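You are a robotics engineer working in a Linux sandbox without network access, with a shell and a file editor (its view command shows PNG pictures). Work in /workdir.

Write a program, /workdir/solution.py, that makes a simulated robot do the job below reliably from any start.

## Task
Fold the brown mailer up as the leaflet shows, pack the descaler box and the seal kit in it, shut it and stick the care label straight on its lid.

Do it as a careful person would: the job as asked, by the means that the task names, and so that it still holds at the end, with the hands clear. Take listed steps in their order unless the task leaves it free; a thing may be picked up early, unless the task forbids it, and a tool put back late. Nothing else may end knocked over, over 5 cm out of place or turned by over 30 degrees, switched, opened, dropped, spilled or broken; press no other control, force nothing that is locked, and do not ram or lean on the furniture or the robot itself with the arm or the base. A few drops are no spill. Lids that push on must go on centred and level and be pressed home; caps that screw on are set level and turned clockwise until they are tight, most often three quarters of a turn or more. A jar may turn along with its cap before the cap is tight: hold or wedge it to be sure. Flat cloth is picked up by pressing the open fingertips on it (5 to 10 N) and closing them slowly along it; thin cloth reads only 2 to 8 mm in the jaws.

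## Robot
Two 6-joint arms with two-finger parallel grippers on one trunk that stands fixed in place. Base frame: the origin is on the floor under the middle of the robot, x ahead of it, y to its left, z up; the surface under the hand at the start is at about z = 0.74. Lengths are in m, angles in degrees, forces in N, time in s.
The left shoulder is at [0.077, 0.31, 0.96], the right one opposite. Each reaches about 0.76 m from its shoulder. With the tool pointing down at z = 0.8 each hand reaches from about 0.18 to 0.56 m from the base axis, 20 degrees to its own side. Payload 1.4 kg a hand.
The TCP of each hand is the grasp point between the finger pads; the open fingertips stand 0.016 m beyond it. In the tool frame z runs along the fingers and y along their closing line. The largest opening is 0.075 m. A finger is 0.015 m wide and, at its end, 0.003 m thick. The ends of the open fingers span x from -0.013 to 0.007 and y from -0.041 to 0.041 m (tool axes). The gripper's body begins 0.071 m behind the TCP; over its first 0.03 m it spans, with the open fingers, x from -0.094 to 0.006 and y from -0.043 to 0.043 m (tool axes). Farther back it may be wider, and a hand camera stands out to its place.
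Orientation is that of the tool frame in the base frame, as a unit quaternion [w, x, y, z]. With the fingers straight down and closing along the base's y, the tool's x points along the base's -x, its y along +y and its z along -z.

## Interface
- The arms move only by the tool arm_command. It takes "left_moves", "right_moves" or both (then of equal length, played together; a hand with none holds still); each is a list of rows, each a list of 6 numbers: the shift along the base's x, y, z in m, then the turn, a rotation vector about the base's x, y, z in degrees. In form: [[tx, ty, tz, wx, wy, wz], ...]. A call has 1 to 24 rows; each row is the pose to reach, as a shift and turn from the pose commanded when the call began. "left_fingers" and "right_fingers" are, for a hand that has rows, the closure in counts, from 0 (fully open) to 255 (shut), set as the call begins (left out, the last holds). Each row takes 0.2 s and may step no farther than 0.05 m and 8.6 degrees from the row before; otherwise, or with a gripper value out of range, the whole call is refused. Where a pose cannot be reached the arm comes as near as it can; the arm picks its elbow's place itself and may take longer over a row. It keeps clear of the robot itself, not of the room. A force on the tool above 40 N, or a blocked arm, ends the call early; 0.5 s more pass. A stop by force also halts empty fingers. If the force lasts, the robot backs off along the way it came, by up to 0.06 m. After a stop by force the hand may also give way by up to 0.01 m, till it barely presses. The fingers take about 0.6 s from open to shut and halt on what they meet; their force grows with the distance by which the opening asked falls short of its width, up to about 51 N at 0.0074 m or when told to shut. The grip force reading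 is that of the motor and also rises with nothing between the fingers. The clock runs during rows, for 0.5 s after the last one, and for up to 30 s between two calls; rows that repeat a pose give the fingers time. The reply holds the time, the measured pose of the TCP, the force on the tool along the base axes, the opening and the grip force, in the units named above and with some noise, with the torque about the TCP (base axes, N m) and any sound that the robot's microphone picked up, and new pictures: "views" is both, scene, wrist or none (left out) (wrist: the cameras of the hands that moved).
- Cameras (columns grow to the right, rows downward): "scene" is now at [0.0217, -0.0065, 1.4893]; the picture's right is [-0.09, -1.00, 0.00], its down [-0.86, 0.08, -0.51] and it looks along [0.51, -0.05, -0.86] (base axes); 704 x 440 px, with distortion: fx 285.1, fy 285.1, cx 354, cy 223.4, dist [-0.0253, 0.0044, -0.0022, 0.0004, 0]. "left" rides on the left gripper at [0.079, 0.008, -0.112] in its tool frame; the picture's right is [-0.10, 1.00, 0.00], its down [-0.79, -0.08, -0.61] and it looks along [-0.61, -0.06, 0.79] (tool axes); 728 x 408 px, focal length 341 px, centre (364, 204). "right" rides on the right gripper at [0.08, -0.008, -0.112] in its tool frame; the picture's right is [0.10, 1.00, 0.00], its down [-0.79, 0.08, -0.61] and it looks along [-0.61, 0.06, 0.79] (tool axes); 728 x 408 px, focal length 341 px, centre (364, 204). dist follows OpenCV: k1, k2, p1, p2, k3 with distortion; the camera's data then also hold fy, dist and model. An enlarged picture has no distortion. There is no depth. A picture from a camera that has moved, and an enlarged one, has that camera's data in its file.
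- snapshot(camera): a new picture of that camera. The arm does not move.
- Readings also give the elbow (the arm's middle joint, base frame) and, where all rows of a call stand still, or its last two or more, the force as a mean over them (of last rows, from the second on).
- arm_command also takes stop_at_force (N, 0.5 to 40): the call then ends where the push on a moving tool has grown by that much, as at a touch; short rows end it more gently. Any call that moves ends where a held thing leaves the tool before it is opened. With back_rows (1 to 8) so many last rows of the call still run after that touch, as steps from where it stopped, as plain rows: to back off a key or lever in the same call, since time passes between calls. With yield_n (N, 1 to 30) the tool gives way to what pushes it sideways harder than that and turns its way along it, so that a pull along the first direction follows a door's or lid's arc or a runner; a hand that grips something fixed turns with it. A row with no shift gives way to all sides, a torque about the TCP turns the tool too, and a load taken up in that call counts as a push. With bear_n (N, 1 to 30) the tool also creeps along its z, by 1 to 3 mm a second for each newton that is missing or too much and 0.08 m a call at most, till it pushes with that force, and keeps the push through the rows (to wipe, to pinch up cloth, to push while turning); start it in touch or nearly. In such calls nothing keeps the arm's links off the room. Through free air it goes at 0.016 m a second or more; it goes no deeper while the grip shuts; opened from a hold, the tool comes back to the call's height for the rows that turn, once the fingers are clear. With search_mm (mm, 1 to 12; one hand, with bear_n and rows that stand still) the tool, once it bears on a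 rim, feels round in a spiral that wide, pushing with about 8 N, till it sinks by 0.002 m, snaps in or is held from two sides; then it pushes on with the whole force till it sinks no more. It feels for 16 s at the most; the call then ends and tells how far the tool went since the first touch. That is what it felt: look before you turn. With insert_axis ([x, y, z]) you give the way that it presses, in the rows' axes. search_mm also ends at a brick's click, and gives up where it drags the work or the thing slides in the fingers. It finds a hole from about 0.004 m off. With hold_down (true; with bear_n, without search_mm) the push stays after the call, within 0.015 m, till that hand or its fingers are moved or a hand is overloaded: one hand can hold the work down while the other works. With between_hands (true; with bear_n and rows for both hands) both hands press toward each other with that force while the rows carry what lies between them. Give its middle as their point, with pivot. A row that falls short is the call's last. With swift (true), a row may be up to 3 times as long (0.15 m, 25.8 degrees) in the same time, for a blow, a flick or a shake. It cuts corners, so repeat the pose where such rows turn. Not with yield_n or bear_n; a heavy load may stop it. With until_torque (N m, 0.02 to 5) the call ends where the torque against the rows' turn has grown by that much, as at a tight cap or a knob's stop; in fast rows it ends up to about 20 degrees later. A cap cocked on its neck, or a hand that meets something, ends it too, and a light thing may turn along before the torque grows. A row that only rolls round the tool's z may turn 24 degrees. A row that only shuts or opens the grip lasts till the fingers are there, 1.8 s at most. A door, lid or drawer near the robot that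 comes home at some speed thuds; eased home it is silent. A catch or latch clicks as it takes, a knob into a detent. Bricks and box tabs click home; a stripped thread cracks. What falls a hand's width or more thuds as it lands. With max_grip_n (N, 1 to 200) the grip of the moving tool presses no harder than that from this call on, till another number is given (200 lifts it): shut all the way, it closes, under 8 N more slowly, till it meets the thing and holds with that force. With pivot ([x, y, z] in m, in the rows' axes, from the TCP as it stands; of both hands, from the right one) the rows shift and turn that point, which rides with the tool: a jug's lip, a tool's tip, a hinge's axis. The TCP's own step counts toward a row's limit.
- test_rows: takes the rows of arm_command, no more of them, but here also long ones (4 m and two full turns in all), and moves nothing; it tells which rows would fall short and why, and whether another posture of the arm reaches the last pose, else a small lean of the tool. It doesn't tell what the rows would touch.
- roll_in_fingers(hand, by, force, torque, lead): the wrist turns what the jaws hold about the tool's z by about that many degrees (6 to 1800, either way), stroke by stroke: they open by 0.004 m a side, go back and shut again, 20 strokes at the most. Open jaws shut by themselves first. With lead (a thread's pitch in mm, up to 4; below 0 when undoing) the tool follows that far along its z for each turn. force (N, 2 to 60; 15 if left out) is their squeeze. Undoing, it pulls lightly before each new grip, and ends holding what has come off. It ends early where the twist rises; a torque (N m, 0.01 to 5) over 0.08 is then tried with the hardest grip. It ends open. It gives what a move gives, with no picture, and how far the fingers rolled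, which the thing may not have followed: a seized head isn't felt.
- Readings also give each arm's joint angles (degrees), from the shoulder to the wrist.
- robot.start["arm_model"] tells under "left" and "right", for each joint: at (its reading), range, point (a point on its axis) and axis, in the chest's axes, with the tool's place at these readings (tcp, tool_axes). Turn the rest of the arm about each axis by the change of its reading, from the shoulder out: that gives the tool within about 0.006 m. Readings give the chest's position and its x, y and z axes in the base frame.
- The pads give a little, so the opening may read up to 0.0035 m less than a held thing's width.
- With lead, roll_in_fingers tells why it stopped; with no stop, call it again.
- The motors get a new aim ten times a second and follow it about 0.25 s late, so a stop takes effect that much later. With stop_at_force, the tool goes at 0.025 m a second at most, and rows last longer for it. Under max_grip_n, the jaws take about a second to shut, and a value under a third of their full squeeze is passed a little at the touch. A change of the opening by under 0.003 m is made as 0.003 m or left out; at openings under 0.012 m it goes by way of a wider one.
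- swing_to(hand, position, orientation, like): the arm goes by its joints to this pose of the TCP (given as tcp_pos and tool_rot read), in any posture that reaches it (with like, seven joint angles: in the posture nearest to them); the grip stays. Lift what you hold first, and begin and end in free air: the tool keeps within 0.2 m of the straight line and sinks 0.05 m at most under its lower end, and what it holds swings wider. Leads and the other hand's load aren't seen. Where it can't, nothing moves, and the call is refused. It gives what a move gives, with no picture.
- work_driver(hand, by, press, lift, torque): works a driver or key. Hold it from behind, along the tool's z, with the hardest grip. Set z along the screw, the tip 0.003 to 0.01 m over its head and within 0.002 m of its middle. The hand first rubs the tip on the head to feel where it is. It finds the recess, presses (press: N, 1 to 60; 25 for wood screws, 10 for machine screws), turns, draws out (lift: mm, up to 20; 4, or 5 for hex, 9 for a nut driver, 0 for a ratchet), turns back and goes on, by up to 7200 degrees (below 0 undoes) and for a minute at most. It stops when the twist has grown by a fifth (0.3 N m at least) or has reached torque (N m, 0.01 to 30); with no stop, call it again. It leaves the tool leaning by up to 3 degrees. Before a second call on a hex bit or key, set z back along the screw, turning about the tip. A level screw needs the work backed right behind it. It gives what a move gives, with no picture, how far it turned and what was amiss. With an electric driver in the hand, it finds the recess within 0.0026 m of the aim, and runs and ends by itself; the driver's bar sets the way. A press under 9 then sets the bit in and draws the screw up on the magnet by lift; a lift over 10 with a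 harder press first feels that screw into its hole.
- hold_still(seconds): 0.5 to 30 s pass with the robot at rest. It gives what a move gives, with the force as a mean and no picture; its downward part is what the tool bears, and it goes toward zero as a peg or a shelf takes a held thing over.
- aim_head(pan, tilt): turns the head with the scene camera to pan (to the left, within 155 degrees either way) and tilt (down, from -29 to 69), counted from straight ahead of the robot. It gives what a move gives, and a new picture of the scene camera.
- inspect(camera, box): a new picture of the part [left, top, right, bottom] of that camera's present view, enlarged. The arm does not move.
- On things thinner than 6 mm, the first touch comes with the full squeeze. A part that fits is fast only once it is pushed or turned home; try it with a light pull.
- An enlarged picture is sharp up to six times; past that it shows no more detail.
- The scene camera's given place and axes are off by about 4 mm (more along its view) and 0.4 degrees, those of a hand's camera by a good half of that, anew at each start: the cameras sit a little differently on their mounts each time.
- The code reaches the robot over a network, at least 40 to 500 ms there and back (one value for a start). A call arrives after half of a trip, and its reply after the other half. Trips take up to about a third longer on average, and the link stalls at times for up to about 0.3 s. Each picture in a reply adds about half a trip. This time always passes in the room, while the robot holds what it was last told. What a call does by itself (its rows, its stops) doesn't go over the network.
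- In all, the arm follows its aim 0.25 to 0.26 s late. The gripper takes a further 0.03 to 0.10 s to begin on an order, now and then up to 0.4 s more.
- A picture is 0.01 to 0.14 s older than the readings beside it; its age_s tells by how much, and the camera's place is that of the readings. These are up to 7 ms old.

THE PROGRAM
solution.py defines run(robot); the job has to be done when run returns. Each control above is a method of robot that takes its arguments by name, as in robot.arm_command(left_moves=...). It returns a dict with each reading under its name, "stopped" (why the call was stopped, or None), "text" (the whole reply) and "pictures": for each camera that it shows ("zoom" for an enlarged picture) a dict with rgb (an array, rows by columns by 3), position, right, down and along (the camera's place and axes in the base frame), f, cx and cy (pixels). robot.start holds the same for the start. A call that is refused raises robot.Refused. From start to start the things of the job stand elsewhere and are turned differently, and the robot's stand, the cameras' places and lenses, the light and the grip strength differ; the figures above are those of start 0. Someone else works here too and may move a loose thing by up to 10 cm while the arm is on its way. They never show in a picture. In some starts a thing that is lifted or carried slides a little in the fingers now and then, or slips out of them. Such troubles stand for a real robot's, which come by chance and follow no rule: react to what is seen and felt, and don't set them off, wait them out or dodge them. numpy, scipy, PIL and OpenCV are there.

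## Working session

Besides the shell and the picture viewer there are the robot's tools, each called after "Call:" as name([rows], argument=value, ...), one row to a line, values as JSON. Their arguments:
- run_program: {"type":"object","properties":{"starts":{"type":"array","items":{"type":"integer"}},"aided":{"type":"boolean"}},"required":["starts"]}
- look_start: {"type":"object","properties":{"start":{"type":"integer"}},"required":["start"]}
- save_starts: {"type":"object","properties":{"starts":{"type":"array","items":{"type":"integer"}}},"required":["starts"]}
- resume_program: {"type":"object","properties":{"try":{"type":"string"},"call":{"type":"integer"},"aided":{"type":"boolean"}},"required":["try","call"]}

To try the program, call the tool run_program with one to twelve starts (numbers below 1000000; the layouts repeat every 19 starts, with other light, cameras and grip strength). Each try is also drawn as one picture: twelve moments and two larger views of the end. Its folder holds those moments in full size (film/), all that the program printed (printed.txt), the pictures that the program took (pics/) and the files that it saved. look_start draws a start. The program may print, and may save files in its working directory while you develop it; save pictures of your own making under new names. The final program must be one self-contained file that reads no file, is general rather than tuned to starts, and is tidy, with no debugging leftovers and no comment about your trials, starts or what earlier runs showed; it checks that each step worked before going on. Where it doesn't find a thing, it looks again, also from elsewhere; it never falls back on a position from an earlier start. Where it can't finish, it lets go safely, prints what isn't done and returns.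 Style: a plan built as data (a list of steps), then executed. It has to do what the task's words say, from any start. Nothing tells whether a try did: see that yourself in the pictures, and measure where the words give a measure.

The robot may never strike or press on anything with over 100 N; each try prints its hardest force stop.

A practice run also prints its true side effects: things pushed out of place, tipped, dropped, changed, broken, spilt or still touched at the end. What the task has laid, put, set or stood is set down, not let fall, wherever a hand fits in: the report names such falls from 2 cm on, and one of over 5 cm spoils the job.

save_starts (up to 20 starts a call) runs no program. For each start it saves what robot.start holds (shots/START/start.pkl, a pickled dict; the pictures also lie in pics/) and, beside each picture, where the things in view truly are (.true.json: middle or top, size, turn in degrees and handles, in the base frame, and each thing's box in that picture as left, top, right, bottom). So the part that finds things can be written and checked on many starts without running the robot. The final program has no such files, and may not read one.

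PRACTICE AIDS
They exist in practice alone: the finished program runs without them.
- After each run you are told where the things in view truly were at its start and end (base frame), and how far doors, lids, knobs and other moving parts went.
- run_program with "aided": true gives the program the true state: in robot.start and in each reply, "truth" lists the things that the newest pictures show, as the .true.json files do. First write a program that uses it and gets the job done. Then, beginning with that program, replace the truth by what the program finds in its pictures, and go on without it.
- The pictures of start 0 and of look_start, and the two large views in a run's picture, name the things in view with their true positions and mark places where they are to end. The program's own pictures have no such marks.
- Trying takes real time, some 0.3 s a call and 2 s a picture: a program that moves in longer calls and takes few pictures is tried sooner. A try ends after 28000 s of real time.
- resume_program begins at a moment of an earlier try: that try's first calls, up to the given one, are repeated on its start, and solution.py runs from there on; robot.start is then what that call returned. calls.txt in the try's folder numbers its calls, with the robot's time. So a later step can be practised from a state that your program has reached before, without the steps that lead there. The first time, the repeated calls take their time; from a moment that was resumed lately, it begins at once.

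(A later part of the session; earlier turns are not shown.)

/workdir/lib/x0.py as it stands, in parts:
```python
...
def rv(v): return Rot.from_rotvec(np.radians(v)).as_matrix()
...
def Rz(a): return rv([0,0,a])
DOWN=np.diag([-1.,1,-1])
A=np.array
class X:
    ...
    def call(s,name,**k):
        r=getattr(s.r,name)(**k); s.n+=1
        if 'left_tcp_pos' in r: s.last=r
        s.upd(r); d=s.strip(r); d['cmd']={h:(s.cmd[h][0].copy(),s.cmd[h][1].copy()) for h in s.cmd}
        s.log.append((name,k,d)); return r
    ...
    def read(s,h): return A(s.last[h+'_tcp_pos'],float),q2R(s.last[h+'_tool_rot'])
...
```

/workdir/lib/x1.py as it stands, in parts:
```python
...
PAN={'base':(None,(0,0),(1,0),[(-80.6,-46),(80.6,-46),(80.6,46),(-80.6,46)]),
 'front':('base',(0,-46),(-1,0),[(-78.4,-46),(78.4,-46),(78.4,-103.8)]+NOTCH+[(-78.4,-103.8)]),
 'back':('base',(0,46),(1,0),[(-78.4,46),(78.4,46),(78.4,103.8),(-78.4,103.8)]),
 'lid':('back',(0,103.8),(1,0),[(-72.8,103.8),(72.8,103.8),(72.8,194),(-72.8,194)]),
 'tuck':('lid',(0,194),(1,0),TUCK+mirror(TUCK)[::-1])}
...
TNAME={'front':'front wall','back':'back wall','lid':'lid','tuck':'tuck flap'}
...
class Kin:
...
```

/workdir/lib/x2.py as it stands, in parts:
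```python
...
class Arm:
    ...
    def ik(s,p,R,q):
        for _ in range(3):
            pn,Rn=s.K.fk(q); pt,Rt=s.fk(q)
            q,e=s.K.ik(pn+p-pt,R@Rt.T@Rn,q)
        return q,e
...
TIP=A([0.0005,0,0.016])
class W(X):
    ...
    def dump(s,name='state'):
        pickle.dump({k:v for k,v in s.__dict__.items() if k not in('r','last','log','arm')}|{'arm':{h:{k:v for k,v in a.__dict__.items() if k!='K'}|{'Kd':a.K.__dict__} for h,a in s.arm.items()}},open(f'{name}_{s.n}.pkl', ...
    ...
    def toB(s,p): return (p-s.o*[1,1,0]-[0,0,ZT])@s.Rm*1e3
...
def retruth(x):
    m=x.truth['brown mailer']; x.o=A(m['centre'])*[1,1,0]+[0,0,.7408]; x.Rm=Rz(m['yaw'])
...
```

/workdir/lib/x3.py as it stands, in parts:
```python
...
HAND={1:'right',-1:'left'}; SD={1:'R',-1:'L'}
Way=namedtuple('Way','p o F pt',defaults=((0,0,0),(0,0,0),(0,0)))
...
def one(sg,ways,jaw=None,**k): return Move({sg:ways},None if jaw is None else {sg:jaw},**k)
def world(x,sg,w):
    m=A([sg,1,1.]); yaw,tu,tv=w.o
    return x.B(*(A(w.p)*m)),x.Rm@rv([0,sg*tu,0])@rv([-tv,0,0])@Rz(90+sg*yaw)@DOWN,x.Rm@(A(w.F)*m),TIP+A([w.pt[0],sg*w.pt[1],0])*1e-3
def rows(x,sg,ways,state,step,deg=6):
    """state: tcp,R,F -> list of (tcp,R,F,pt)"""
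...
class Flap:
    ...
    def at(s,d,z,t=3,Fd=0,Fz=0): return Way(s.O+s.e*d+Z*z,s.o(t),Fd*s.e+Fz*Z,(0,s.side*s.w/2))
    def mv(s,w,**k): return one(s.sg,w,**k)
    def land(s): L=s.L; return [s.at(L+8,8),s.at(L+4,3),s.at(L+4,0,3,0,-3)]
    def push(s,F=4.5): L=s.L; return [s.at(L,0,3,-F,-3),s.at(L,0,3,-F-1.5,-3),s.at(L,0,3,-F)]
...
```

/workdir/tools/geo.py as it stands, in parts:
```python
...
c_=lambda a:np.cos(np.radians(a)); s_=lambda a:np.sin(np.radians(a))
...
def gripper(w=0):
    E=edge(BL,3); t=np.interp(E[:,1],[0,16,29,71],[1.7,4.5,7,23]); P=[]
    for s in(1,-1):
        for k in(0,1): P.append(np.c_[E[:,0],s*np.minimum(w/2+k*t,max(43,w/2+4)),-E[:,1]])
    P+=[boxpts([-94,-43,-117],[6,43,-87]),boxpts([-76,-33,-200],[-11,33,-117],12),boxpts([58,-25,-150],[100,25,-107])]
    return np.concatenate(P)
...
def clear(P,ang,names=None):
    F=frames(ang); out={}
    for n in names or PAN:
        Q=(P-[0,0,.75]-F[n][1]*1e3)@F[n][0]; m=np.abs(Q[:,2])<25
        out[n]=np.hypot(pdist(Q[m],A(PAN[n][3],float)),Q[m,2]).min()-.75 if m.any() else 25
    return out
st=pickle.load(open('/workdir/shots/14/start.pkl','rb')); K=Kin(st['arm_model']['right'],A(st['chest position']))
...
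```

```bash
cd /workdir
cp lib/x4.py scratch/x4_old.py
cat > lib/x4.py <<'E'
def State(**ang): return dict(state=ang)
def Touch(*names): return dict(touch=names)
def home(yaw=0,z=115): return Way((190,-20,z),(yaw,22,0))
def hold(sg,u,v,o,N=24,z=3): return [one(sg,[Way((u,v,90),o),Way((u,v,z+7),o),Way((u,v,z),o),Way((u,v,z),o,(0,0,-N))],0)]
def unhold(sg,z=4): return [one(sg,[z,90])]
class Flap(Flap):
    def lift(s,top=45,F=4.5):
        L=s.L; s.w=75
        return [s.mv([s.at(L+12,80),s.at(L+10,15)],jaw=75),s.mv(s.land(),step=5),
            s.mv(s.push(F)+[s.at(L,2.5,3,-F)]*2+[s.at(L+1,2.5),s.at(L+3,0,3,0,-3)],step=2),
            s.mv(s.push(F)+[s.at(L*c_(a),L*s_(a),3,-F*c_(a),-F*s_(a)*.5) for a in(2,4,6,8,11,14,18,22,26,30,35,40,45) if a<=top],step=8,hold=2),
            s.mv([s.at(L*c_(a)+k,L*s_(a),3,-F) for a,F,k in((36,2,0),(28,1,0),(22,0,0),(16,0,2),(14,0,10))],step=3),s.mv([80],tag='lift '+s.name)]
    def bite(s,t=22):
        L=s.L; s.w=0
        return [s.mv([s.at(L+14,80,t)],jaw=0),s.mv([s.at(L+14,12,t)]),s.mv([s.at(L+8,4,t),s.at(L-2,4,t,-1)],step=4)]
    def arc(s,a,t=22,Fin=0,f=.7,ov=9):
        m=max(a,100-t); return s.at(s.L*c_(a)-ov*c_(m)+2.5*s_(m),max(1,.75+s.L*s_(a)-ov*s_(m)-2*c_(m)*(a>90)),t,-f*s_(a)-Fin*c_(a),f*c_(a)-Fin*s_(a))
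def side(sg): return Flap(sg,'side',(141,-15),(1,0),58.6,0,.04)
def front(sg): return Flap(sg,'front',(50,-46),(0,-1),57.8,90,.136)
def wing(sg): return Flap(sg,'wing',(72.8,158),(1,0),49.7,0,.07,15)
def lidway(w,rho,t=50,f=.5,u=58,lean=0):
    n=A([0,-s_(w),c_(w)]); return Way(A([u,46+rho*c_(w),.75+rho*s_(w)])-n*(6*s_(w)+2*abs(c_(w))+.75),(0,t,lean),f*n)
def backwall(sg):
    W=lambda u,z,t,F=0:Way((u,156,z),(0,t,-18),(F,0,0)); g=wing(sg); S=SD[sg]
    up=lambda w,f=.4:(lambda y:y._replace(F=y.F+[np.interp(w,[30,70],[-1.5,0]),0,0]))(lidway(w,np.interp(w,[20,70,90,120],[110,105,85,50]),np.interp(w,[10,40,130,150],[54,50,50,45]),f,np.interp(w,[10,45,80],[75,70,58]),np.interp(w,[20,60],[-18,0])))
    M=[Touch('lid','back','wing'+S,'be'+S)]+g.bite()+[g.mv([g.arc(a,t,1,.4) for a,t in((20,26),(26,32),(32,38))],step=8)]
    M+=[one(sg,[W(98,5,46),W(88,4,52,-1),W(77,4,54,-1.5)],step=5),one(sg,[up(w) for w in(5,10,15,20,30,40)],step=8),one(sg,[up(w) for w in(50,60,70,80,85)],step=12,tag='lid85'),
        one(sg,[lidway(w,105,f=0,u=62) for w in range(75,14,-10)],step=12)]+unhold(-sg)+hold(-sg,126,0,(0,30,0))
    M+=[one(sg,[lidway(w,105,f=.2,u=62) for w in range(25,76,10)]+[up(w) for w in range(80,131,10)],step=12),
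        one(sg,[up(w,f) for w,f in((140,1),(150,2),(158,3),(165,4))],step=10,hold=20),one(sg,[up(165,4)],hold=20,tag='165'),
        one(sg,[lidway(w,48,50,0) for w in range(150,74,-10)],step=8),State(**{'back':90,'lid':3,'wing'+S:27,'beR':-10,'beL':-10}),one(sg,[Way((150,75,70),(0,45,0))],tag='back'),Touch(),one(sg,[Way((190,60,100),(0,35,0)),home()])]
    return M
def frontwall(sg):
    f=front(sg)
    return [one(sg,[home(90),Way((120,-110,100),(90,0,-22))]),Touch('front')]+f.bite()+[f.mv([f.arc(a,22,2) for a in range(16,65,8)],step=8),f.mv([f.arc(a,22) for a in range(72,137,8)],step=8),
        f.mv([f.arc(a,22,0,k) for a,k in((144,1.5),(152,2.5),(160,3.5),(165,4))],step=8,hold=20),f.mv([f.arc(165,22,0,4)],hold=20,tag='165'),f.mv([f.arc(a,22,0,0) for a in range(150,69,-10)]+[90],step=8,tag='front'),
        State(front=88,feR=-10,feL=-10),Touch(),one(sg,[home(90),home()])]
BLADE=A([(a,t*k,-b) for a,b,t in((6.5,0,1.7),(-5.5,0,1.7),(7,8,3.1),(-12.8,8,3.1)) for k in(1,-1)])
def earway(s,e,T,r=32,f=.45,z=None):
    T=A(T,float); h,*o=[np.interp(e,T[:,0],T[:,i]) for i in range(1,5)]
    d=A([c_(e),-s*s_(e),0]); n=A([-s_(e),-s*c_(e),0]); R=rv([0,o[1],0])@rv([-o[2],0,0])@Rz(90+o[0])@DOWN
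    return Way(A([78.4,s*46,h if z is None else z])+r*d-n*((BLADE@R.T@n).max()+.75),o,f*n)
def backear(sg):
    T1=[(0,7,0,40,5),(34,8,0,40,-5),(68,9,0,45,-25),(100,9,0,48,-28)]
    T2=[(34,22,0,42,-12),(60,22,0,46,-24),(90,19,10,48,-30),(100,18,45,45,-30),(112,17,80,35,-28),(130,15,90,5,-26),(165,11,90,0,-28)]; o=(0,40,5); e='be'+SD[sg]
    out=[(90,6,90,5,-12),(120,7,90,0,-20),(150,10,90,0,-26)]
    return [one(sg,[Way((165,75,90),o),Way((155,75,14),o)],0),Touch(e,'out'+SD[sg]),one(sg,[Way((112,72,8),o)]),one(sg,[earway(1,a,T1) for a in np.linspace(-12,104,13)],hold=8,tag='e104'),one(sg,[earway(1,a,T1,f=0) for a in(90,75,60,45,30)]),
        one(sg,[earway(1,a,T2) for a in range(30,101,10)]),one(sg,[earway(1,a,T2) for a in range(110,151,10)]),one(sg,[earway(1,a,T2,f=.9) for a in(158,167)],hold=20,tag='e167'),
        one(sg,[earway(1,a,out,f=0) for a in(150,135,120,105)]+[Way((95,-4,8),(90,5,-10))]),State(**{e:95}),one(sg,[Way((110,-10,40),(90,5,-10)),Way((130,-15,90),(90,10,-5))],tag=e),Touch(),one(sg,[home(90),home()])]
def frontear(sg):
    T=[(-10,7,-55,7,-10),(10,8,-55,7,-14),(30,9,-48,7,-20),(50,10,-45,9,-25),(90,10,-45,21,-26),(130,8,-45,35,-14),(150,6,-42,40,-6),(170,6,-35,35,4)]; e='fe'+SD[sg]; W=lambda a,**k:earway(-1,a,T,36,**k)
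    return [one(sg,[Way((160,-70,100),(-30,10,-5)),Way((125,-80,90),T[0][2:])],0),Touch(e,'out'+SD[sg]),one(sg,[Way((113,-76,8),T[0][2:])]),one(sg,[W(a) for a in range(-20,151,10)]),
        one(sg,[W(a,f=1) for a in(160,170)],hold=15,tag='e170'),one(sg,[W(a,z=5,f=0) for a in range(160,89,-14)]+[Way((100,-15,8),(-45,21,-26))]),State(**{e:97}),one(sg,[Way((125,-15,90),(-45,21,-26))],tag=e),Touch(),one(sg,[home()])]
def nudges(sg):
    o=(90,0,-22); S=SD[sg]
    return [one(sg,[Way((190,90,110),(0,40,0)),lidway(48,100,u=150,f=0)],0),Touch('lid','wing'+S),one(sg,[lidway(48,100,u=62,f=0)]),one(sg,[lidway(w,100,u=62,f=.1) for w in(55,65,75,85,92,96)],step=10),
        one(sg,[lidway(70,100,u=62,f=0),Way((165,95,110),(0,45,0))]),Touch(),one(sg,[Way((190,70,110),(0,35,0)),home(),home(90),Way((120,-100,100),o),Way((50,-80,90),o),Way((50,-76,48),o)]),Touch('front'),
        one(sg,[Way((50,-45,48),o)],step=5),one(sg,[Way((50,-70,48),o),Way((60,-80,90),o)],tag='nudged'),Touch(),one(sg,[Way((120,-100,100),o),home(90),home()])]
def sideway(th,al,r,t,lean=0,w=0,f=.2,v=-4):
    d=A([c_(al),0,s_(al)]); n=A([-s_(al),0,c_(al)]); K=A([80.6+58.1*c_(th),v,.75+58.1*s_(th)])+2.5*A([c_((al+th)/2),0,s_((al+th)/2)])
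    return Way(K+r*d-n*(2.5 if al<150 else 1),(0,t,lean),f*n,(0,w/2))
def sideroll(sg):
    S=SD[sg]
    def early(th,dl,t):
        al=th+dl; m=max(al,100-t); w=sideway(th,al,58,t,v=-15); return w._replace(p=w.p+A([-10*c_(m),0,-10*s_(m)]),F=w.F+A([-.5,0,0]))
    sp=lambda u,z,w:Way((u,-4,z),(0,0,-32),(0,0,0),(0,-w/2)); ip=lambda u,z,t,F:Way((u,-4,z),(0,t,-32),F,(0,6.5))
    M=[Touch('in'+S,'out'+S,'top'+S,'fe'+S,'be'+S)]+side(sg).bite()+[one(sg,[early(*a) for a in((2,14,26),(6,19,32),(11,22,38),(17,25,44),(24,25,46))],step=8,tag='th24')]
    M+=[one(sg,[sideway(th,th+22,r,t,l) for th,r,t,l in((32,47,46,0),(42,47,44,-5),(52,47,38,-12),(62,47,30,-20),(72,47,22,-27),(82,45,14,-30),(88,45,8,-32))],step=10,tag='th88')]
    M+=[one(sg,[sideway(88,110,45,5,-32,48)],48),one(sg,[sideway(90,al,44,0,-32,48,.45) for al in(130,150,170,190,210)],step=10,tag='al210')]
    M+=[one(sg,[sp(83,27,32)],32),one(sg,[sp(83,20,22)],22),one(sg,[sp(83,14,13)],13,tag='13'),one(sg,[ip(72,12,-4,(.5,0,0)),ip(74.5,12,-7,(1,0,0)),ip(74.5,8,-7,(1,0,-2))],hold=2,tag='in')]
    return M+[one(sg,[sp(90,10,24)],24,tag='open'),one(sg,[100],tag='up'),State(**{'out'+S:90,'top'+S:90,'in'+S:90,'fe'+S:90,'be'+S:90}),Touch(),one(sg,[Way((170,-25,110),(0,15,-20)),home(),home(90)])]
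def click(sg,N=8):
    o=(90,12,-8); W=lambda z,F=0:Way((78,-12,z),o,(0,0,-F))
    return [Touch('top'+SD[sg],'out'+SD[sg],'in'+SD[sg]),one(sg,[W(90),W(65)],0),one(sg,[W(60,2),W(60,N)],step=3,hold=2,tag='click')]
def prelifts():
    M=[Touch('base')]+hold(1,45,15,(0,30,0))+[Touch('inL')]+side(-1).lift()+[State(inL=14),Touch('base')]+unhold(1)+[one(1,[home()])]+hold(-1,45,15,(0,30,0))
    return M+[Touch('inR')]+side(1).lift()+[State(inR=14),Touch('front')]+front(1).lift()+[State(front=18),Touch('wingR'),one(1,[home()])]+wing(1).lift()+[State(wingR=14),Touch('base')]+unhold(-1)+hold(-1,35,-12,(0,40,-25))
def angs(x):
    T={t['name']:t for t in x.last.get('truth') or []}; a={n:T['brown mailer '+t] for n,t in TNAME.items() if 'brown mailer '+t in T}; v={n:t['now'] for n,t in a.items()}; m=T.get('brown mailer')
    if m:
        Rm=Rz(m['yaw'])
        for k,par in(('be','back'),('fe','front'),('wing','L')):
            for sd,sg in(('R',1),('L',-1)):
                if k+sd in a and par not in v:
                    ax=-sg*A(a[k+sd]['axis'])@Rm; v[par]=np.degrees(np.arctan2(ax[2],ax[1])) if k!='fe' else np.degrees(np.arctan2(-ax[2],ax[1]))
        if 'L' in v and 'back' in v: v.setdefault('lid',(v['L']-v['back']+90)%360-90)
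        v.pop('L',0)
    old=x.__dict__.setdefault('said',{}); ch={k:v[k] for k in TNAME if k in v and abs(v[k]-old.get(k,0))>1.9}; old.update(ch)
    out=' '.join(f'{k}={a:.0f}' for k,a in ch.items())
    if m:
        d=x.toB(A(m['centre'])); dy=(m['yaw']-np.degrees(np.arctan2(x.Rm[1,0],x.Rm[0,0]))+180)%360-180
        if np.abs(d[:2]).max()>2 or abs(dy)>1.2 or m['tilt']>1: out+=f' @{d.round().astype(int)} {dy:.0f} t{m["tilt"]}'
    return out
_play=play
def play(x,moves):
    for m in moves:
        if 'ways' not in m: continue
        _play(x,[m]); t=[t for t in x.last.get('truth') or [] if t['name']=='brown mailer']
        if t and np.abs(x.toB(A(t[0]['centre']))[:2]).max()>getattr(x,'slip',12): raise RuntimeError('moved')
def stages(x,S):
    for name,M in S:
        x.call('snapshot',camera='scene'); retruth(x); play(x,M); x.dump(name); print('==',name,x.n)
def swap(sg): return [Touch('outL','outR')]+hold(sg,126,0,(0,30,0))+unhold(-sg)+[Touch(),one(-sg,[home()])]
FOLD=[('pre',prelifts()),('back',backwall(1)),('front',frontwall(1)),('earsR',backear(1)+frontear(1)),('swap',swap(1)),('earsL',backear(-1)+frontear(-1)),('nudge',nudges(-1)),('rollL',sideroll(-1)+click(-1,14)+[Touch('outR')]+unhold(1)),('rollR',sideroll(1)+click(1))]
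E
cat > tools/chk.py <<'E'
import sys,pickle,types
exec(open('/workdir/tools/geo.py').read())
import glob
for f in ['x2','x3','x4']+sys.argv[2:]: exec(open(f'/workdir/lib/{f}.py').read())
from scipy.spatial import cKDTree
x=W.__new__(W); x.o=A([.378,-.03,.74]); x.Rm=Rz(-90)
KK={sg:Kin(st['arm_model'][HAND[sg]],A(st['chest position'])) for sg in(1,-1)}
def check(S,ang=None,start=None,lim=7):
    ang=dict(ang or {}); touch=(); jaw={1:0,-1:0}; Q={sg:None for sg in KK}; cache={}
    stt={sg:(lambda p,R,F,pt:(p-R@pt,R,F))(*world(x,sg,(start or {}).get(sg,home()))) for sg in(1,-1)}
    def pts(sg):
        G=cache.setdefault(jaw[sg],gripper(jaw[sg])); p,R,_=stt[sg]
        return x.toB(p+(G*[-1,1,-1]*[-1,1,1]*1e-3+[0,0,.016])@R.T),G
    for name,M in S:
        for i,m in enumerate(M):
            if 'state' in m: ang.update(m['state'])
            if 'touch' in m: touch=m['touch']
            if 'ways' not in m: continue
            jaw.update(m['jaw']); P={sg:rows(x,sg,w,stt[sg],min(m['step']*2,20),10) for sg,w in m['ways'].items()}; worst={}
            def note(k,v,l,sg):
                if v<l and v<worst.get(k,(99,))[0]: worst[k]=(round(v),tuple(int(a) for a in x.toB(stt[sg][0]+stt[sg][1]@TIP)))
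            for k in range(max(map(len,P.values()))):
                for sg in P: stt[sg]=P[sg][min(k,len(P[sg])-1)][:3]
                for sg in P:
                    B,G=pts(sg); far=G[:,2]<-14
                    for n,v in clear(B[far],ang,[n for n in PAN if n not in touch]).items(): note(n,v,lim,sg)
                    note('table',B[far,2].min(),6,sg); note('hands',cKDTree(pts(-sg)[0][::3]).query(B[::3])[0].min(),20,sg)
                    q,e=KK[sg].ik(*stt[sg][:2],Q[sg]); Q[sg]=q; note('ik',-e*1e3,-1,sg); note('joint',np.minimum(q-KK[sg].lim[:,0],KK[sg].lim[:,1]-q).min(),6,sg)
            if worst: print(name,i,m['tag'] or '',worst)
exec(sys.argv[1])
E
time python3 tools/chk.py "check(FOLD)"
```

```text
pre 1  {'feR': (0, (135, -6, 105)), 'beR': (0, (135, -6, 105)), 'outR': (0, (135, -6, 105)), 'topR': (1, (171, -15, 111)), 'inR': (0, (171, -15, 111)), 'table': (-187, (45, 15, 3)), 'front': (-1, (81, 6, 96)), 'back': (-1, (44, 15, 50)), 'lid': (-1, (44, 15, 89)), 'wingR': (5, (81, 6, 96)), 'hands': (9, (44, 15, 89))}
pre 3  {'beL': (-1, (-181, -17, 98)), 'outL': (-1, (-181, -17, 98)), 'table': (-184, (-172, -15, 16)), 'topL': (3, (-174, -15, 81))}
pre 4  {'outL': (4, (-170, -15, 9)), 'table': (-199, (-166, -15, 1))}
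pre 5  {'table': (-199, (-165, -15, 1))}
pre 6  {'table': (-199, (-162, -15, 1)), 'outL': (-1, (-159, -15, 20)), 'hands': (18, (-144, -14, 43))}
pre 7  {'outL': (-1, (-150, -15, 36)), 'table': (-185, (-170, -15, 16)), 'topL': (6, (-170, -15, 16))}
pre 8 lift side {'outL': (-1, (-170, -15, 32)), 'topL': (5, (-170, -15, 79)), 'table': (-169, (-170, -15, 32)), 'beL': (3, (-170, -15, 79))}
pre 11  {'table': (-187, (45, 15, 3)), 'back': (-1, (45, 15, 38)), 'lid': (-1, (45, 15, 89)), 'front': (1, (45, 15, 89))}
pre 12  {'front': (-1, (81, 6, 96)), 'back': (0, (117, -2, 102)), 'lid': (0, (63, 10, 93)), 'table': (-98, (63, 10, 93)), 'beR': (0, (153, -11, 108)), 'wingR': (5, (81, 6, 96)), 'outR': (0, (153, -11, 108)), 'feR': (0, (135, -6, 105)), 'topR': (1, (171, -15, 111)), 'inR': (0, (171, -15, 111))}
pre 13  {'beL': (-1, (-152, -10, 81)), 'outL': (-1, (-98, 2, 85)), 'topL': (-1, (-134, -6, 82)), 'inL': (0, (-152, -10, 81)), 'table': (-187, (-45, 15, 3)), 'back': (-1, (-44, 15, 50)), 'lid': (-1, (-44, 15, 89)), 'front': (0, (-62, 10, 88)), 'wingL': (5, (-80, 6, 87)), 'hands': (12, (-44, 15, 89))}
pre 15  {'beR': (-1, (181, -17, 98)), 'outR': (-1, (181, -17, 98)), 'table': (-184, (172, -14, 16)), 'topR': (3, (174, -14, 81))}
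pre 16  {'outR': (4, (170, -14, 9)), 'table': (-199, (166, -14, 1))}
pre 17  {'table': (-199, (165, -14, 1))}
pre 18  {'table': (-199, (162, -14, 1)), 'outR': (-1, (159, -14, 20)), 'hands': (20, (144, -14, 43))}
pre 19  {'outR': (-1, (150, -14, 36)), 'table': (-185, (170, -14, 16)), 'topR': (6, (170, -14, 16))}
pre 20 lift side {'outR': (-1, (170, -14, 32)), 'topR': (5, (170, -14, 79)), 'table': (-169, (170, -14, 32)), 'beR': (3, (170, -14, 79))}
pre 23  {'beR': (-1, (130, -33, 80)), 'outR': (-1, (91, -52, 81)), 'topR': (3, (105, -45, 81)), 'inR': (-1, (141, -28, 80)), 'table': (-184, (50, -76, 16)), 'base': (-1, (91, -52, 81)), 'back': (0, (152, -23, 80)), 'feR': (0, (141, -28, 80)), 'hands': (6, (117, -38, 80))}
pre 24  {'base': (4, (50, -74, 9)), 'table': (-199, (50, -70, 1)), 'hands': (4, (50, -70, 3))}
pre 25  {'table': (-199, (50, -69, 1)), 'hands': (4, (50, -69, 1))}
pre 26  {'table': (-199, (50, -66, 1)), 'hands': (3, (50, -55, 35)), 'base': (-1, (50, -63, 19))}
pre 27  {'base': (-1, (50, -55, 35)), 'table': (-186, (50, -74, 15)), 'hands': (3, (50, -57, 32))}
pre 28 lift front {'base': (-1, (50, -74, 31)), 'table': (-169, (50, -74, 31)), 'hands': (7, (50, -74, 31))}
pre 31  {'base': (-1, (78, -63, 86)), 'front': (-1, (64, -69, 83)), 'outR': (-1, (92, -58, 90)), 'table': (-117, (64, -69, 83)), 'hands': (4, (78, -63, 86)), 'feR': (-1, (92, -58, 90)), 'back': (2, (120, -47, 97)), 'topR': (0, (175, -25, 111)), 'inR': (1, (189, -20, 114)), 'beR': (-1, (134, -41, 100))}
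pre 32  {'feR': (0, (164, 28, 106)), 'beR': (0, (147, 60, 100)), 'outR': (-1, (164, 28, 106)), 'topR': (0, (181, -3, 112)), 'inR': (-1, (181, -3, 112)), 'table': (-175, (95, 158, 16)), 'base': (4, (155, 44, 103)), 'back': (0, (147, 60, 100)), 'lid': (-1, (130, 92, 94)), 'hands': (6, (95, 158, 16)), 'tuck': (-1, (96, 158, 65))}
pre 33  {'lid': (0, (93, 158, 9)), 'tuck': (5, (93, 158, 9)), 'table': (-190, (89, 158, 1)), 'hands': (10, (93, 158, 9))}
pre 34  {'lid': (3, (85, 158, 4)), 'table': (-190, (87, 158, 1)), 'hands': (9, (85, 158, 4))}
pre 35  {'lid': (-1, (84, 158, 8)), 'table': (-190, (86, 158, 1)), 'hands': (2, (70, 158, 37)), 'tuck': (-1, (78, 158, 26))}
pre 36  {'lid': (-1, (75, 158, 31)), 'tuck': (-1, (73, 158, 34)), 'table': (-178, (93, 158, 13)), 'hands': (2, (85, 158, 15))}
pre 37 lift wing {'lid': (-1, (93, 158, 46)), 'tuck': (0, (93, 158, 30)), 'table': (-161, (93, 158, 30)), 'hands': (7, (93, 158, 46))}
pre 40  {'table': (-187, (-45, 15, 3)), 'hands': (6, (-45, 15, 55)), 'back': (-1, (-45, 15, 38)), 'lid': (-1, (-45, 15, 89)), 'front': (0, (-45, 15, 89))}
pre 41  {'front': (-1, (-38, -2, 89)), 'back': (-1, (-41, 6, 89)), 'lid': (-1, (-35, -12, 50)), 'table': (-153, (-35, -12, 3)), 'hands': (6, (-35, -12, 3)), 'wingR': (2, (-35, -12, 89)), 'feR': (6, (-35, -12, 89)), 'beR': (-1, (-35, -12, 89)), 'outR': (6, (-35, -12, 89))}
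back 1  {'tuck': (0, (136, 158, 79)), 'table': (-113, (107, 158, 79)), 'hands': (6, (107, 158, 79))}
back 2  {'tuck': (4, (136, 158, 62)), 'table': (-177, (136, 158, 12)), 'hands': (5, (136, 158, 46))}
back 3  {'table': (-185, (130, 158, 4)), 'hands': (3, (120, 158, 4))}
back 4  {'table': (-176, (119, 158, 9)), 'hands': (3, (116, 158, 14)), 'tuck': (6, (112, 158, 19))}
back 5  {'tuck': (0, (77, 156, 4)), 'table': (-151, (107, 157, 14)), 'hands': (3, (77, 156, 4))}
back 6  {'tuck': (-1, (75, 155, 7)), 'table': (-129, (75, 155, 7)), 'hands': (2, (71, 137, 57)), 'base': (4, (70, 132, 65))}
back 7 lid85 {'base': (-1, (64, 105, 89)), 'tuck': (-1, (68, 119, 78)), 'wingL': (0, (61, 88, 96)), 'table': (-74, (68, 119, 78)), 'hands': (1, (61, 88, 96)), 'beL': (0, (58, 60, 89)), 'front': (7, (58, 60, 89))}
back 8  {'base': (0, (62, 135, 56)), 'beL': (1, (60, 70, 95)), 'wingL': (1, (62, 111, 82)), 'table': (-130, (62, 148, 23)), 'hands': (1, (61, 96, 92)), 'tuck': (-1, (62, 135, 56))}
back 9  {'base': (-1, (-35, -12, 3)), 'table': (-153, (-35, -12, 3)), 'hands': (3, (-35, -12, 21)), 'front': (0, (-35, -12, 89)), 'feR': (6, (-35, -12, 89)), 'outR': (6, (-35, -12, 89))}
back 10  {'base': (-1, (-71, -7, 89)), 'front': (-1, (-53, -9, 89)), 'table': (-187, (-126, 0, 3)), 'hands': (4, (-126, 0, 3)), 'beL': (-1, (-126, 0, 89)), 'wingL': (3, (-89, -4, 89)), 'outL': (-1, (-126, 0, 89))}
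back 11  {'tuck': (-1, (62, 135, 56)), 'table': (-113, (62, 143, 40)), 'hands': (2, (58, 31, 61)), 'base': (-1, (58, 69, 93)), 'wingL': (0, (58, 40, 74)), 'beL': (0, (58, 40, 74)), 'front': (0, (58, 40, 74)), 'feL': (7, (58, 40, 74)), 'outL': (4, (58, 40, 74))}
back 12  {'base': (-1, (57, 11, 37)), 'table': (-147, (57, -1, 17)), 'hands': (1, (57, -1, 17))}
back 13 165 {'base': (-1, (57, -1, 17)), 'table': (-147, (57, -1, 17)), 'hands': (1, (57, -1, 17))}
back 14  {'base': (-1, (57, 2, 23)), 'table': (-136, (57, 2, 23)), 'hands': (2, (57, 7, 29)), 'front': (1, (58, 44, 49))}
back 16 back {'base': (-1, (113, 69, 60)), 'table': (-105, (76, 63, 51)), 'hands': (3, (76, 63, 51))}
back 18  {'base': (-1, (163, 69, 80)), 'outR': (-1, (190, 27, 105)), 'table': (-91, (163, 69, 80)), 'beR': (-1, (190, 27, 105)), 'topR': (1, (190, 27, 105)), 'inR': (-1, (190, 12, 108)), 'feR': (-1, (190, -3, 111))}
front 0  {'beR': (-1, (190, -20, 114)), 'outR': (-1, (166, -50, 109)), 'topR': (-1, (166, -50, 109)), 'inR': (-1, (190, -20, 114)), 'table': (-98, (120, -110, 99)), 'base': (0, (190, -20, 114)), 'back': (0, (190, -20, 114)), 'lid': (6, (190, -20, 114)), 'wingR': (-1, (190, -20, 114)), 'feR': (-1, (131, -95, 102)), 'front': (-1, (143, -79, 104))}
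front 2  {'base': (0, (102, -111, 94)), 'feR': (-1, (102, -111, 94)), 'outR': (0, (102, -111, 94)), 'inR': (5, (102, -111, 94)), 'table': (-118, (50, -117, 79)), 'topR': (6, (84, -113, 89)), 'hands': (8, (50, -117, 79))}
front 3  {'base': (2, (50, -117, 62)), 'table': (-186, (50, -117, 12)), 'hands': (7, (50, -117, 29))}
front 4  {'table': (-194, (49, -111, 4)), 'hands': (3, (49, -101, 4))}
front 5  {'table': (-190, (49, -102, 7)), 'hands': (1, (49, -85, 34)), 'base': (0, (50, -71, 43))}
front 6  {'base': (-1, (50, -64, 46)), 'table': (-162, (50, -12, 36)), 'hands': (2, (50, -30, 46))}
front 7  {'base': (-1, (50, -4, 25)), 'table': (-182, (50, 0, 15)), 'hands': (1, (50, 0, 19))}
front 8 165 {'base': (0, (50, 0, 15)), 'table': (-182, (50, 0, 15)), 'hands': (4, (50, 0, 15))}
front 9 front {'base': (-1, (50, -2, 21)), 'table': (-177, (50, -2, 21)), 'hands': (2, (50, -2, 21)), 'outR': (0, (50, -66, 89)), 'topR': (0, (50, -66, 89)), 'inR': (1, (50, -66, 89))}
front 12  {'base': (-1, (67, -60, 93)), 'front': (-1, (67, -60, 93)), 'feR': (-1, (102, -48, 99)), 'outR': (-1, (137, -37, 105)), 'topR': (-1, (172, -25, 111)), 'inR': (-1, (190, -20, 114)), 'table': (-106, (67, -60, 93)), 'hands': (15, (67, -60, 93)), 'back': (0, (190, -20, 114)), 'lid': (6, (189, -20, 114)), 'wingR': (-1, (190, -20, 114)), 'beR': (-1, (190, -20, 114))}
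earsR 0  {'beR': (-1, (177, 27, 102)), 'outR': (-1, (165, 75, 89)), 'topR': (1, (177, 27, 102)), 'inR': (-1, (181, 11, 106)), 'table': (-165, (155, 74, 14)), 'base': (-1, (165, 75, 89)), 'feR': (0, (169, 59, 94)), 'back': (-1, (169, 59, 94)), 'front': (2, (169, 59, 94))}
earsR 2  {'table': (-171, (112, 72, 8)), 'hands': (10, (126, 73, 10))}
earsR 3 e104 {'table': (-172, (107, 60, 7)), 'hands': (5, (91, 16, 9)), 'base': (-1, (79, 13, 9)), 'back': (0, (85, 14, 9))}
earsR 4  {'base': (-1, (82, 13, 9)), 'back': (0, (82, 13, 9)), 'table': (-166, (109, 36, 7)), 'hands': (2, (99, 21, 8))}
earsR 5  {'base': (-1, (109, 36, 22)), 'back': (-1, (77, 13, 18)), 'table': (-155, (76, 13, 18)), 'hands': (3, (88, 15, 20))}
earsR 6  {'base': (-1, (75, 13, 17)), 'back': (-1, (74, 13, 17)), 'table': (-180, (53, 24, 12)), 'hands': (1, (67, 14, 15))}
earsR 7 e167 {'base': (0, (50, 29, 11)), 'back': (1, (47, 35, 11)), 'table': (-181, (47, 35, 11)), 'hands': (1, (47, 35, 11))}
earsR 8  {'base': (2, (53, 24, 10)), 'table': (-194, (82, 11, 6)), 'hands': (4, (62, 16, 8))}
earsR 10 beR {'base': (-1, (110, -9, 40)), 'table': (-177, (102, -7, 24)), 'hands': (13, (102, -7, 24)), 'front': (2, (130, -14, 89)), 'back': (5, (123, -13, 73)), 'feR': (0, (130, -14, 89))}
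earsR 12  {'base': (0, (190, -20, 114)), 'front': (-1, (190, -20, 114)), 'feR': (-1, (175, -18, 108)), 'beR': (-1, (175, -18, 108)), 'outR': (-1, (160, -17, 102)), 'table': (-98, (145, -16, 96)), 'topR': (3, (175, -18, 108)), 'inR': (-1, (190, -20, 114)), 'back': (0, (190, -20, 114)), 'lid': (6, (190, -20, 114)), 'wingR': (-1, (190, -20, 114))}
earsR 13  {'outR': (-1, (167, -57, 103)), 'topR': (0, (175, -44, 107)), 'inR': (-1, (167, -57, 103)), 'table': (-113, (125, -79, 89)), 'feR': (0, (125, -79, 89)), 'base': (3, (125, -79, 89))}
earsR 15  {'base': (4, (122, -79, 73)), 'topR': (-1, (117, -77, 40)), 'inR': (-1, (122, -79, 73)), 'table': (-195, (113, -75, 8))}
earsR 16  {'table': (-196, (108, -69, 7)), 'hands': (4, (55, -17, 7)), 'base': (1, (60, -13, 8)), 'beR': (7, (72, -9, 9))}
earsR 17 e170 {'base': (2, (47, -26, 6)), 'table': (-201, (44, -32, 6)), 'hands': (7, (47, -26, 6))}
earsR 18  {'base': (3, (52, -19, 5)), 'table': (-198, (47, -26, 5)), 'hands': (5, (85, -10, 5))}
earsR 20 feR {'base': (-1, (110, -14, 40)), 'table': (-161, (105, -14, 24)), 'hands': (10, (105, -14, 24)), 'beR': (-1, (120, -14, 73)), 'topR': (2, (110, -14, 40)), 'inR': (0, (114, -14, 57)), 'back': (0, (114, -14, 57))}
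earsR 22  {'base': (-1, (135, -15, 94)), 'front': (1, (135, -15, 94)), 'back': (0, (135, -15, 94)), 'beR': (-1, (135, -15, 94)), 'outR': (0, (168, -18, 106)), 'topR': (0, (146, -16, 98)), 'inR': (-1, (146, -16, 98)), 'table': (-94, (135, -15, 94)), 'feR': (1, (157, -17, 102))}
swap 1  {'topR': (1, (142, -4, 96)), 'inR': (0, (158, -9, 102)), 'table': (-187, (126, 0, 3)), 'base': (-1, (126, 0, 69)), 'back': (-1, (158, -9, 102)), 'feR': (-1, (158, -9, 102)), 'beR': (0, (158, -9, 102)), 'hands': (5, (126, 0, 3))}
swap 2  {'table': (-187, (-126, 0, 3)), 'hands': (5, (-126, 0, 3)), 'base': (-1, (-126, 0, 55)), 'beL': (-1, (-126, 0, 38)), 'back': (0, (-126, 0, 72))}
swap 4  {'base': (0, (-158, -9, 102)), 'back': (-1, (-158, -9, 102)), 'beL': (-1, (-174, -14, 108)), 'outL': (0, (-174, -14, 108)), 'topL': (1, (-142, -5, 96)), 'inL': (0, (-158, -9, 102)), 'table': (-96, (-142, -5, 96))}
earsL 0  {'beL': (-1, (-177, 27, 102)), 'outL': (-1, (-164, 75, 89)), 'topL': (1, (-177, 27, 102)), 'inL': (-1, (-181, 11, 106)), 'table': (-165, (-155, 74, 14)), 'base': (-1, (-164, 75, 89)), 'feL': (0, (-169, 59, 94)), 'back': (-1, (-169, 59, 94)), 'front': (2, (-169, 59, 94))}
earsL 2  {'table': (-171, (-112, 71, 8)), 'hands': (10, (-126, 72, 10))}
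earsL 3 e104 {'table': (-172, (-107, 60, 7)), 'hands': (5, (-97, 19, 8)), 'base': (-1, (-79, 13, 9)), 'back': (0, (-85, 14, 9))}
earsL 4  {'base': (-1, (-82, 13, 9)), 'back': (0, (-82, 13, 9)), 'table': (-166, (-109, 36, 7)), 'hands': (5, (-82, 13, 9))}
earsL 5  {'base': (-1, (-109, 36, 22)), 'back': (-1, (-77, 13, 18)), 'table': (-155, (-76, 13, 18)), 'hands': (2, (-94, 17, 21))}
earsL 6  {'base': (-1, (-75, 13, 17)), 'back': (-1, (-74, 13, 17)), 'table': (-180, (-53, 24, 12)), 'hands': (3, (-72, 14, 17))}
earsL 7 e167 {'base': (0, (-50, 29, 11)), 'back': (1, (-47, 35, 11)), 'table': (-181, (-47, 35, 11)), 'hands': (4, (-47, 35, 11))}
earsL 8  {'base': (2, (-53, 24, 10)), 'table': (-194, (-82, 11, 6)), 'hands': (3, (-62, 16, 8))}
earsL 10 beL {'base': (-1, (-110, -9, 40)), 'table': (-177, (-102, -6, 24)), 'hands': (12, (-102, -6, 24)), 'front': (2, (-130, -14, 89)), 'back': (5, (-123, -13, 73)), 'feL': (0, (-130, -14, 89))}
earsL 12  {'base': (0, (-190, -19, 114)), 'front': (-1, (-190, -19, 114)), 'feL': (-1, (-175, -18, 108)), 'beL': (-1, (-175, -18, 108)), 'outL': (-1, (-160, -17, 102)), 'table': (-98, (-145, -16, 96)), 'topL': (3, (-175, -18, 108)), 'inL': (-1, (-190, -19, 114)), 'back': (0, (-190, -19, 114)), 'lid': (6, (-190, -19, 114)), 'wingL': (0, (-190, -19, 114))}
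earsL 13  {'outL': (-1, (-167, -57, 103)), 'topL': (0, (-175, -45, 107)), 'inL': (-1, (-167, -57, 103)), 'table': (-113, (-125, -79, 89)), 'feL': (0, (-125, -79, 89)), 'base': (3, (-125, -79, 89))}
earsL 15  {'base': (4, (-122, -79, 73)), 'topL': (-1, (-117, -77, 40)), 'inL': (-1, (-122, -79, 73)), 'table': (-195, (-113, -75, 8))}
earsL 16  {'table': (-196, (-108, -69, 7)), 'hands': (2, (-60, -13, 8)), 'base': (1, (-60, -13, 8)), 'beL': (7, (-72, -9, 9))}
earsL 17 e170 {'base': (2, (-47, -26, 6)), 'table': (-201, (-44, -32, 6)), 'hands': (5, (-47, -26, 6))}
earsL 18  {'base': (3, (-52, -19, 5)), 'table': (-198, (-47, -26, 5)), 'hands': (3, (-76, -9, 5))}
earsL 20 feL {'base': (-1, (-110, -14, 40)), 'table': (-161, (-105, -14, 24)), 'hands': (3, (-110, -14, 40)), 'beL': (-1, (-120, -14, 73)), 'topL': (2, (-110, -14, 40)), 'inL': (0, (-115, -14, 57)), 'back': (0, (-115, -14, 57))}
earsL 22  {'base': (-1, (-135, -15, 94)), 'front': (1, (-135, -15, 94)), 'back': (0, (-135, -15, 94)), 'beL': (-1, (-135, -15, 94)), 'outL': (0, (-168, -18, 106)), 'topL': (0, (-146, -16, 98)), 'inL': (-1, (-146, -16, 98)), 'table': (-94, (-135, -15, 94)), 'feL': (1, (-157, -17, 102))}
nudge 0  {'outL': (-1, (-190, -1, 114)), 'topL': (2, (-190, 71, 110)), 'inL': (-1, (-190, 35, 112)), 'table': (-83, (-150, 117, 70)), 'base': (0, (-180, 96, 100)), 'back': (0, (-150, 117, 70)), 'beL': (-1, (-169, 103, 90)), 'front': (6, (-190, 53, 111)), 'feL': (0, (-190, 90, 109))}
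nudge 2  {'base': (1, (-62, 117, 70)), 'back': (0, (-62, 117, 70)), 'table': (-83, (-62, 117, 70)), 'hands': (10, (-62, 117, 70))}
nudge 3  {'base': (-1, (-62, 61, 99)), 'back': (-1, (-62, 49, 100)), 'beR': (5, (-62, 94, 88)), 'table': (-75, (-62, 108, 78)), 'hands': (3, (-62, 61, 99)), 'feR': (4, (-62, 49, 100)), 'front': (2, (-62, 42, 100))}
nudge 4  {'base': (-1, (-62, 57, 98)), 'front': (3, (-62, 57, 98)), 'back': (4, (-62, 57, 98)), 'feR': (4, (-62, 86, 92)), 'beR': (5, (-62, 72, 95)), 'table': (-62, (-62, 86, 92)), 'hands': (6, (-62, 57, 98)), 'feL': (-1, (-147, 93, 107)), 'beL': (0, (-147, 93, 107)), 'outL': (0, (-165, 95, 109))}
nudge 6  {'base': (-1, (-50, -76, 48)), 'feL': (-1, (-190, -19, 114)), 'beL': (0, (-190, -19, 114)), 'outL': (-1, (-177, 82, 109)), 'table': (-150, (-50, -76, 48)), 'topL': (-1, (-166, -46, 109)), 'inL': (-1, (-190, -1, 113)), 'back': (0, (-190, -19, 114)), 'wingL': (0, (-190, -19, 114)), 'lid': (6, (-190, -19, 114)), 'front': (-1, (-190, -19, 114)), 'hands': (7, (-50, -76, 48))}
nudge 8  {'base': (-1, (-50, -68, 48)), 'table': (-150, (-50, -68, 48)), 'hands': (3, (-50, -52, 48))}
nudge 9 nudged {'base': (-1, (-50, -57, 48)), 'table': (-150, (-50, -57, 48)), 'hands': (6, (-50, -69, 48)), 'outL': (0, (-60, -80, 89)), 'topL': (0, (-60, -80, 89)), 'inL': (0, (-60, -80, 89))}
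nudge 11  {'base': (0, (-190, -19, 114)), 'front': (-1, (-75, -85, 92)), 'feL': (-1, (-120, -100, 99)), 'outL': (-1, (-166, -46, 109)), 'topL': (-1, (-155, -60, 107)), 'inL': (-1, (-89, -90, 94)), 'table': (-105, (-75, -85, 92)), 'beL': (0, (-190, -19, 114)), 'back': (0, (-190, -19, 114)), 'lid': (6, (-190, -19, 114)), 'wingL': (0, (-190, -19, 114))}
rollL 1  {'table': (-118, (-213, -15, 79))}
rollL 2  {'table': (-186, (-213, -15, 12))}
rollL 3  {'table': (-194, (-207, -15, 4))}
rollL 4 th24 {'table': (-187, (-194, -15, 7)), 'base': (1, (-169, -14, 59)), 'back': (2, (-169, -14, 59))}
rollL 5 th88 {'base': (-1, (-124, -3, 97)), 'back': (-1, (-124, -3, 97)), 'table': (-93, (-161, -4, 69)), 'front': (1, (-116, -3, 100)), 'lid': (0, (-132, -3, 93)), 'wingL': (-1, (-116, -3, 100))}
rollL 6  {'base': (7, (-93, -3, 102)), 'back': (0, (-93, -3, 102)), 'lid': (0, (-81, -3, 103)), 'wingL': (0, (-81, -3, 103)), 'table': (-79, (-93, -3, 102))}
rollL 7 al210 {'base': (-1, (-65, -3, 83)), 'back': (0, (-63, -3, 38)), 'lid': (0, (-59, -3, 69)), 'wingL': (0, (-65, -3, 83)), 'table': (-141, (-63, -3, 38))}
rollL 8  {'base': (0, (-67, -3, 27)), 'back': (0, (-67, -3, 27)), 'table': (-153, (-67, -3, 27))}
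rollL 9  {'base': (-1, (-72, -3, 20)), 'back': (0, (-72, -3, 20)), 'table': (-160, (-72, -3, 20))}
rollL 10 13 {'base': (2, (-76, -3, 14)), 'back': (0, (-76, -3, 14)), 'table': (-166, (-76, -3, 14))}
rollL 11 in {'base': (-1, (-78, -3, 12)), 'back': (0, (-80, -3, 12)), 'table': (-173, (-80, -3, 8))}
rollL 12 open {'base': (0, (-78, -3, 10)), 'back': (1, (-78, -3, 10)), 'table': (-170, (-78, -3, 10))}
rollL 13 up {'base': (0, (-78, -3, 63)), 'back': (0, (-78, -3, 99)), 'table': (-152, (-78, -3, 28)), 'lid': (0, (-78, -3, 81)), 'wingL': (0, (-78, -3, 81))}
rollL 16  {'base': (-1, (-114, -12, 103)), 'back': (0, (-190, -19, 114)), 'lid': (0, (-96, -8, 101)), 'beL': (-1, (-133, -16, 105)), 'wingL': (-1, (-190, -19, 114)), 'outL': (-1, (-96, -8, 101)), 'topL': (-1, (-190, -19, 114)), 'inL': (-1, (-114, -12, 103)), 'table': (-84, (-183, -21, 113)), 'feL': (-1, (-190, -19, 114)), 'front': (-1, (-190, -19, 114))}
rollL 18  {'base': (-1, (-115, -14, 98)), 'front': (-1, (-96, -13, 94)), 'feL': (-1, (-115, -14, 98)), 'beL': (-1, (-171, -18, 110)), 'table': (-131, (-78, -11, 64)), 'back': (-1, (-78, -11, 89)), 'hands': (6, (-78, -11, 77))}
rollL 19 click {'base': (-1, (-78, -11, 60)), 'back': (3, (-78, -11, 60)), 'feL': (-1, (-78, -11, 60)), 'beL': (1, (-78, -11, 60)), 'table': (-136, (-78, -11, 60)), 'hands': (12, (-78, -11, 60))}
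rollL 21  {'table': (-187, (126, 0, 3)), 'hands': (4, (126, 0, 72)), 'base': (-1, (126, 0, 55)), 'back': (0, (126, 0, 72)), 'feR': (0, (126, 0, 89)), 'beR': (3, (126, 0, 89))}
rollR 1  {'base': (-1, (143, -2, 87)), 'back': (0, (143, -2, 87)), 'table': (-118, (213, -15, 79)), 'hands': (11, (143, -2, 87))}
rollR 2  {'table': (-186, (213, -15, 12))}
rollR 3  {'table': (-194, (207, -15, 4))}
rollR 4 th24 {'table': (-187, (194, -15, 7)), 'hands': (5, (185, -15, 33)), 'base': (1, (169, -14, 59)), 'back': (2, (169, -14, 59))}
rollR 5 th88 {'base': (-1, (124, -3, 97)), 'back': (-1, (124, -3, 97)), 'table': (-93, (161, -3, 69)), 'hands': (1, (80, -4, 105)), 'front': (1, (116, -3, 100)), 'lid': (0, (132, -3, 93)), 'wingR': (-1, (116, -3, 100))}
rollR 6  {'base': (7, (93, -4, 102)), 'back': (0, (93, -4, 102)), 'lid': (0, (81, -4, 103)), 'wingR': (0, (93, -4, 102)), 'table': (-79, (93, -4, 102)), 'hands': (7, (81, -4, 103))}
rollR 7 al210 {'base': (-1, (65, -4, 83)), 'back': (0, (63, -4, 38)), 'lid': (0, (59, -4, 69)), 'wingR': (-1, (77, -4, 96)), 'table': (-141, (63, -4, 38)), 'hands': (2, (59, -4, 69))}
rollR 8  {'base': (0, (67, -4, 27)), 'back': (0, (67, -4, 27)), 'table': (-153, (67, -4, 27)), 'hands': (7, (67, -4, 27))}
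rollR 9  {'base': (-1, (72, -4, 20)), 'back': (0, (72, -4, 20)), 'table': (-160, (72, -4, 20)), 'hands': (5, (72, -4, 20))}
rollR 10 13 {'base': (2, (76, -4, 14)), 'back': (0, (76, -4, 14)), 'table': (-166, (76, -4, 14)), 'hands': (6, (76, -4, 14))}
rollR 11 in {'base': (-1, (78, -4, 12)), 'back': (0, (80, -4, 12)), 'table': (-173, (80, -4, 8)), 'hands': (14, (78, -4, 12))}
rollR 12 open {'base': (0, (78, -4, 10)), 'back': (1, (78, -4, 10)), 'table': (-170, (78, -4, 10)), 'hands': (10, (78, -4, 10))}
rollR 13 up {'base': (0, (78, -4, 63)), 'back': (0, (78, -4, 99)), 'table': (-152, (78, -4, 28)), 'hands': (6, (78, -4, 81)), 'lid': (0, (78, -4, 81)), 'wingR': (-1, (78, -4, 99))}
rollR 16  {'base': (-1, (114, -12, 103)), 'back': (0, (190, -20, 114)), 'lid': (0, (96, -8, 101)), 'beR': (-1, (133, -16, 105)), 'wingR': (-1, (133, -16, 105)), 'outR': (-1, (96, -8, 101)), 'topR': (-1, (190, -20, 114)), 'inR': (-1, (114, -12, 103)), 'table': (-84, (183, -21, 113)), 'hands': (7, (190, -20, 114)), 'feR': (-1, (190, -20, 114)), 'front': (-1, (190, -20, 114))}
rollR 18  {'base': (-1, (115, -14, 98)), 'front': (-1, (96, -13, 94)), 'feR': (-1, (115, -14, 98)), 'beR': (-1, (171, -18, 110)), 'table': (-131, (78, -12, 64)), 'hands': (1, (78, -12, 64)), 'back': (-1, (78, -12, 89))}
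rollR 19 click {'base': (-1, (78, -12, 60)), 'back': (3, (78, -12, 60)), 'feR': (-1, (78, -12, 60)), 'beR': (1, (78, -12, 60)), 'table': (-136, (78, -12, 60)), 'hands': (1, (78, -12, 60))}
real	0m10.509s
user	0m10.181s
sys	0m0.175s
```

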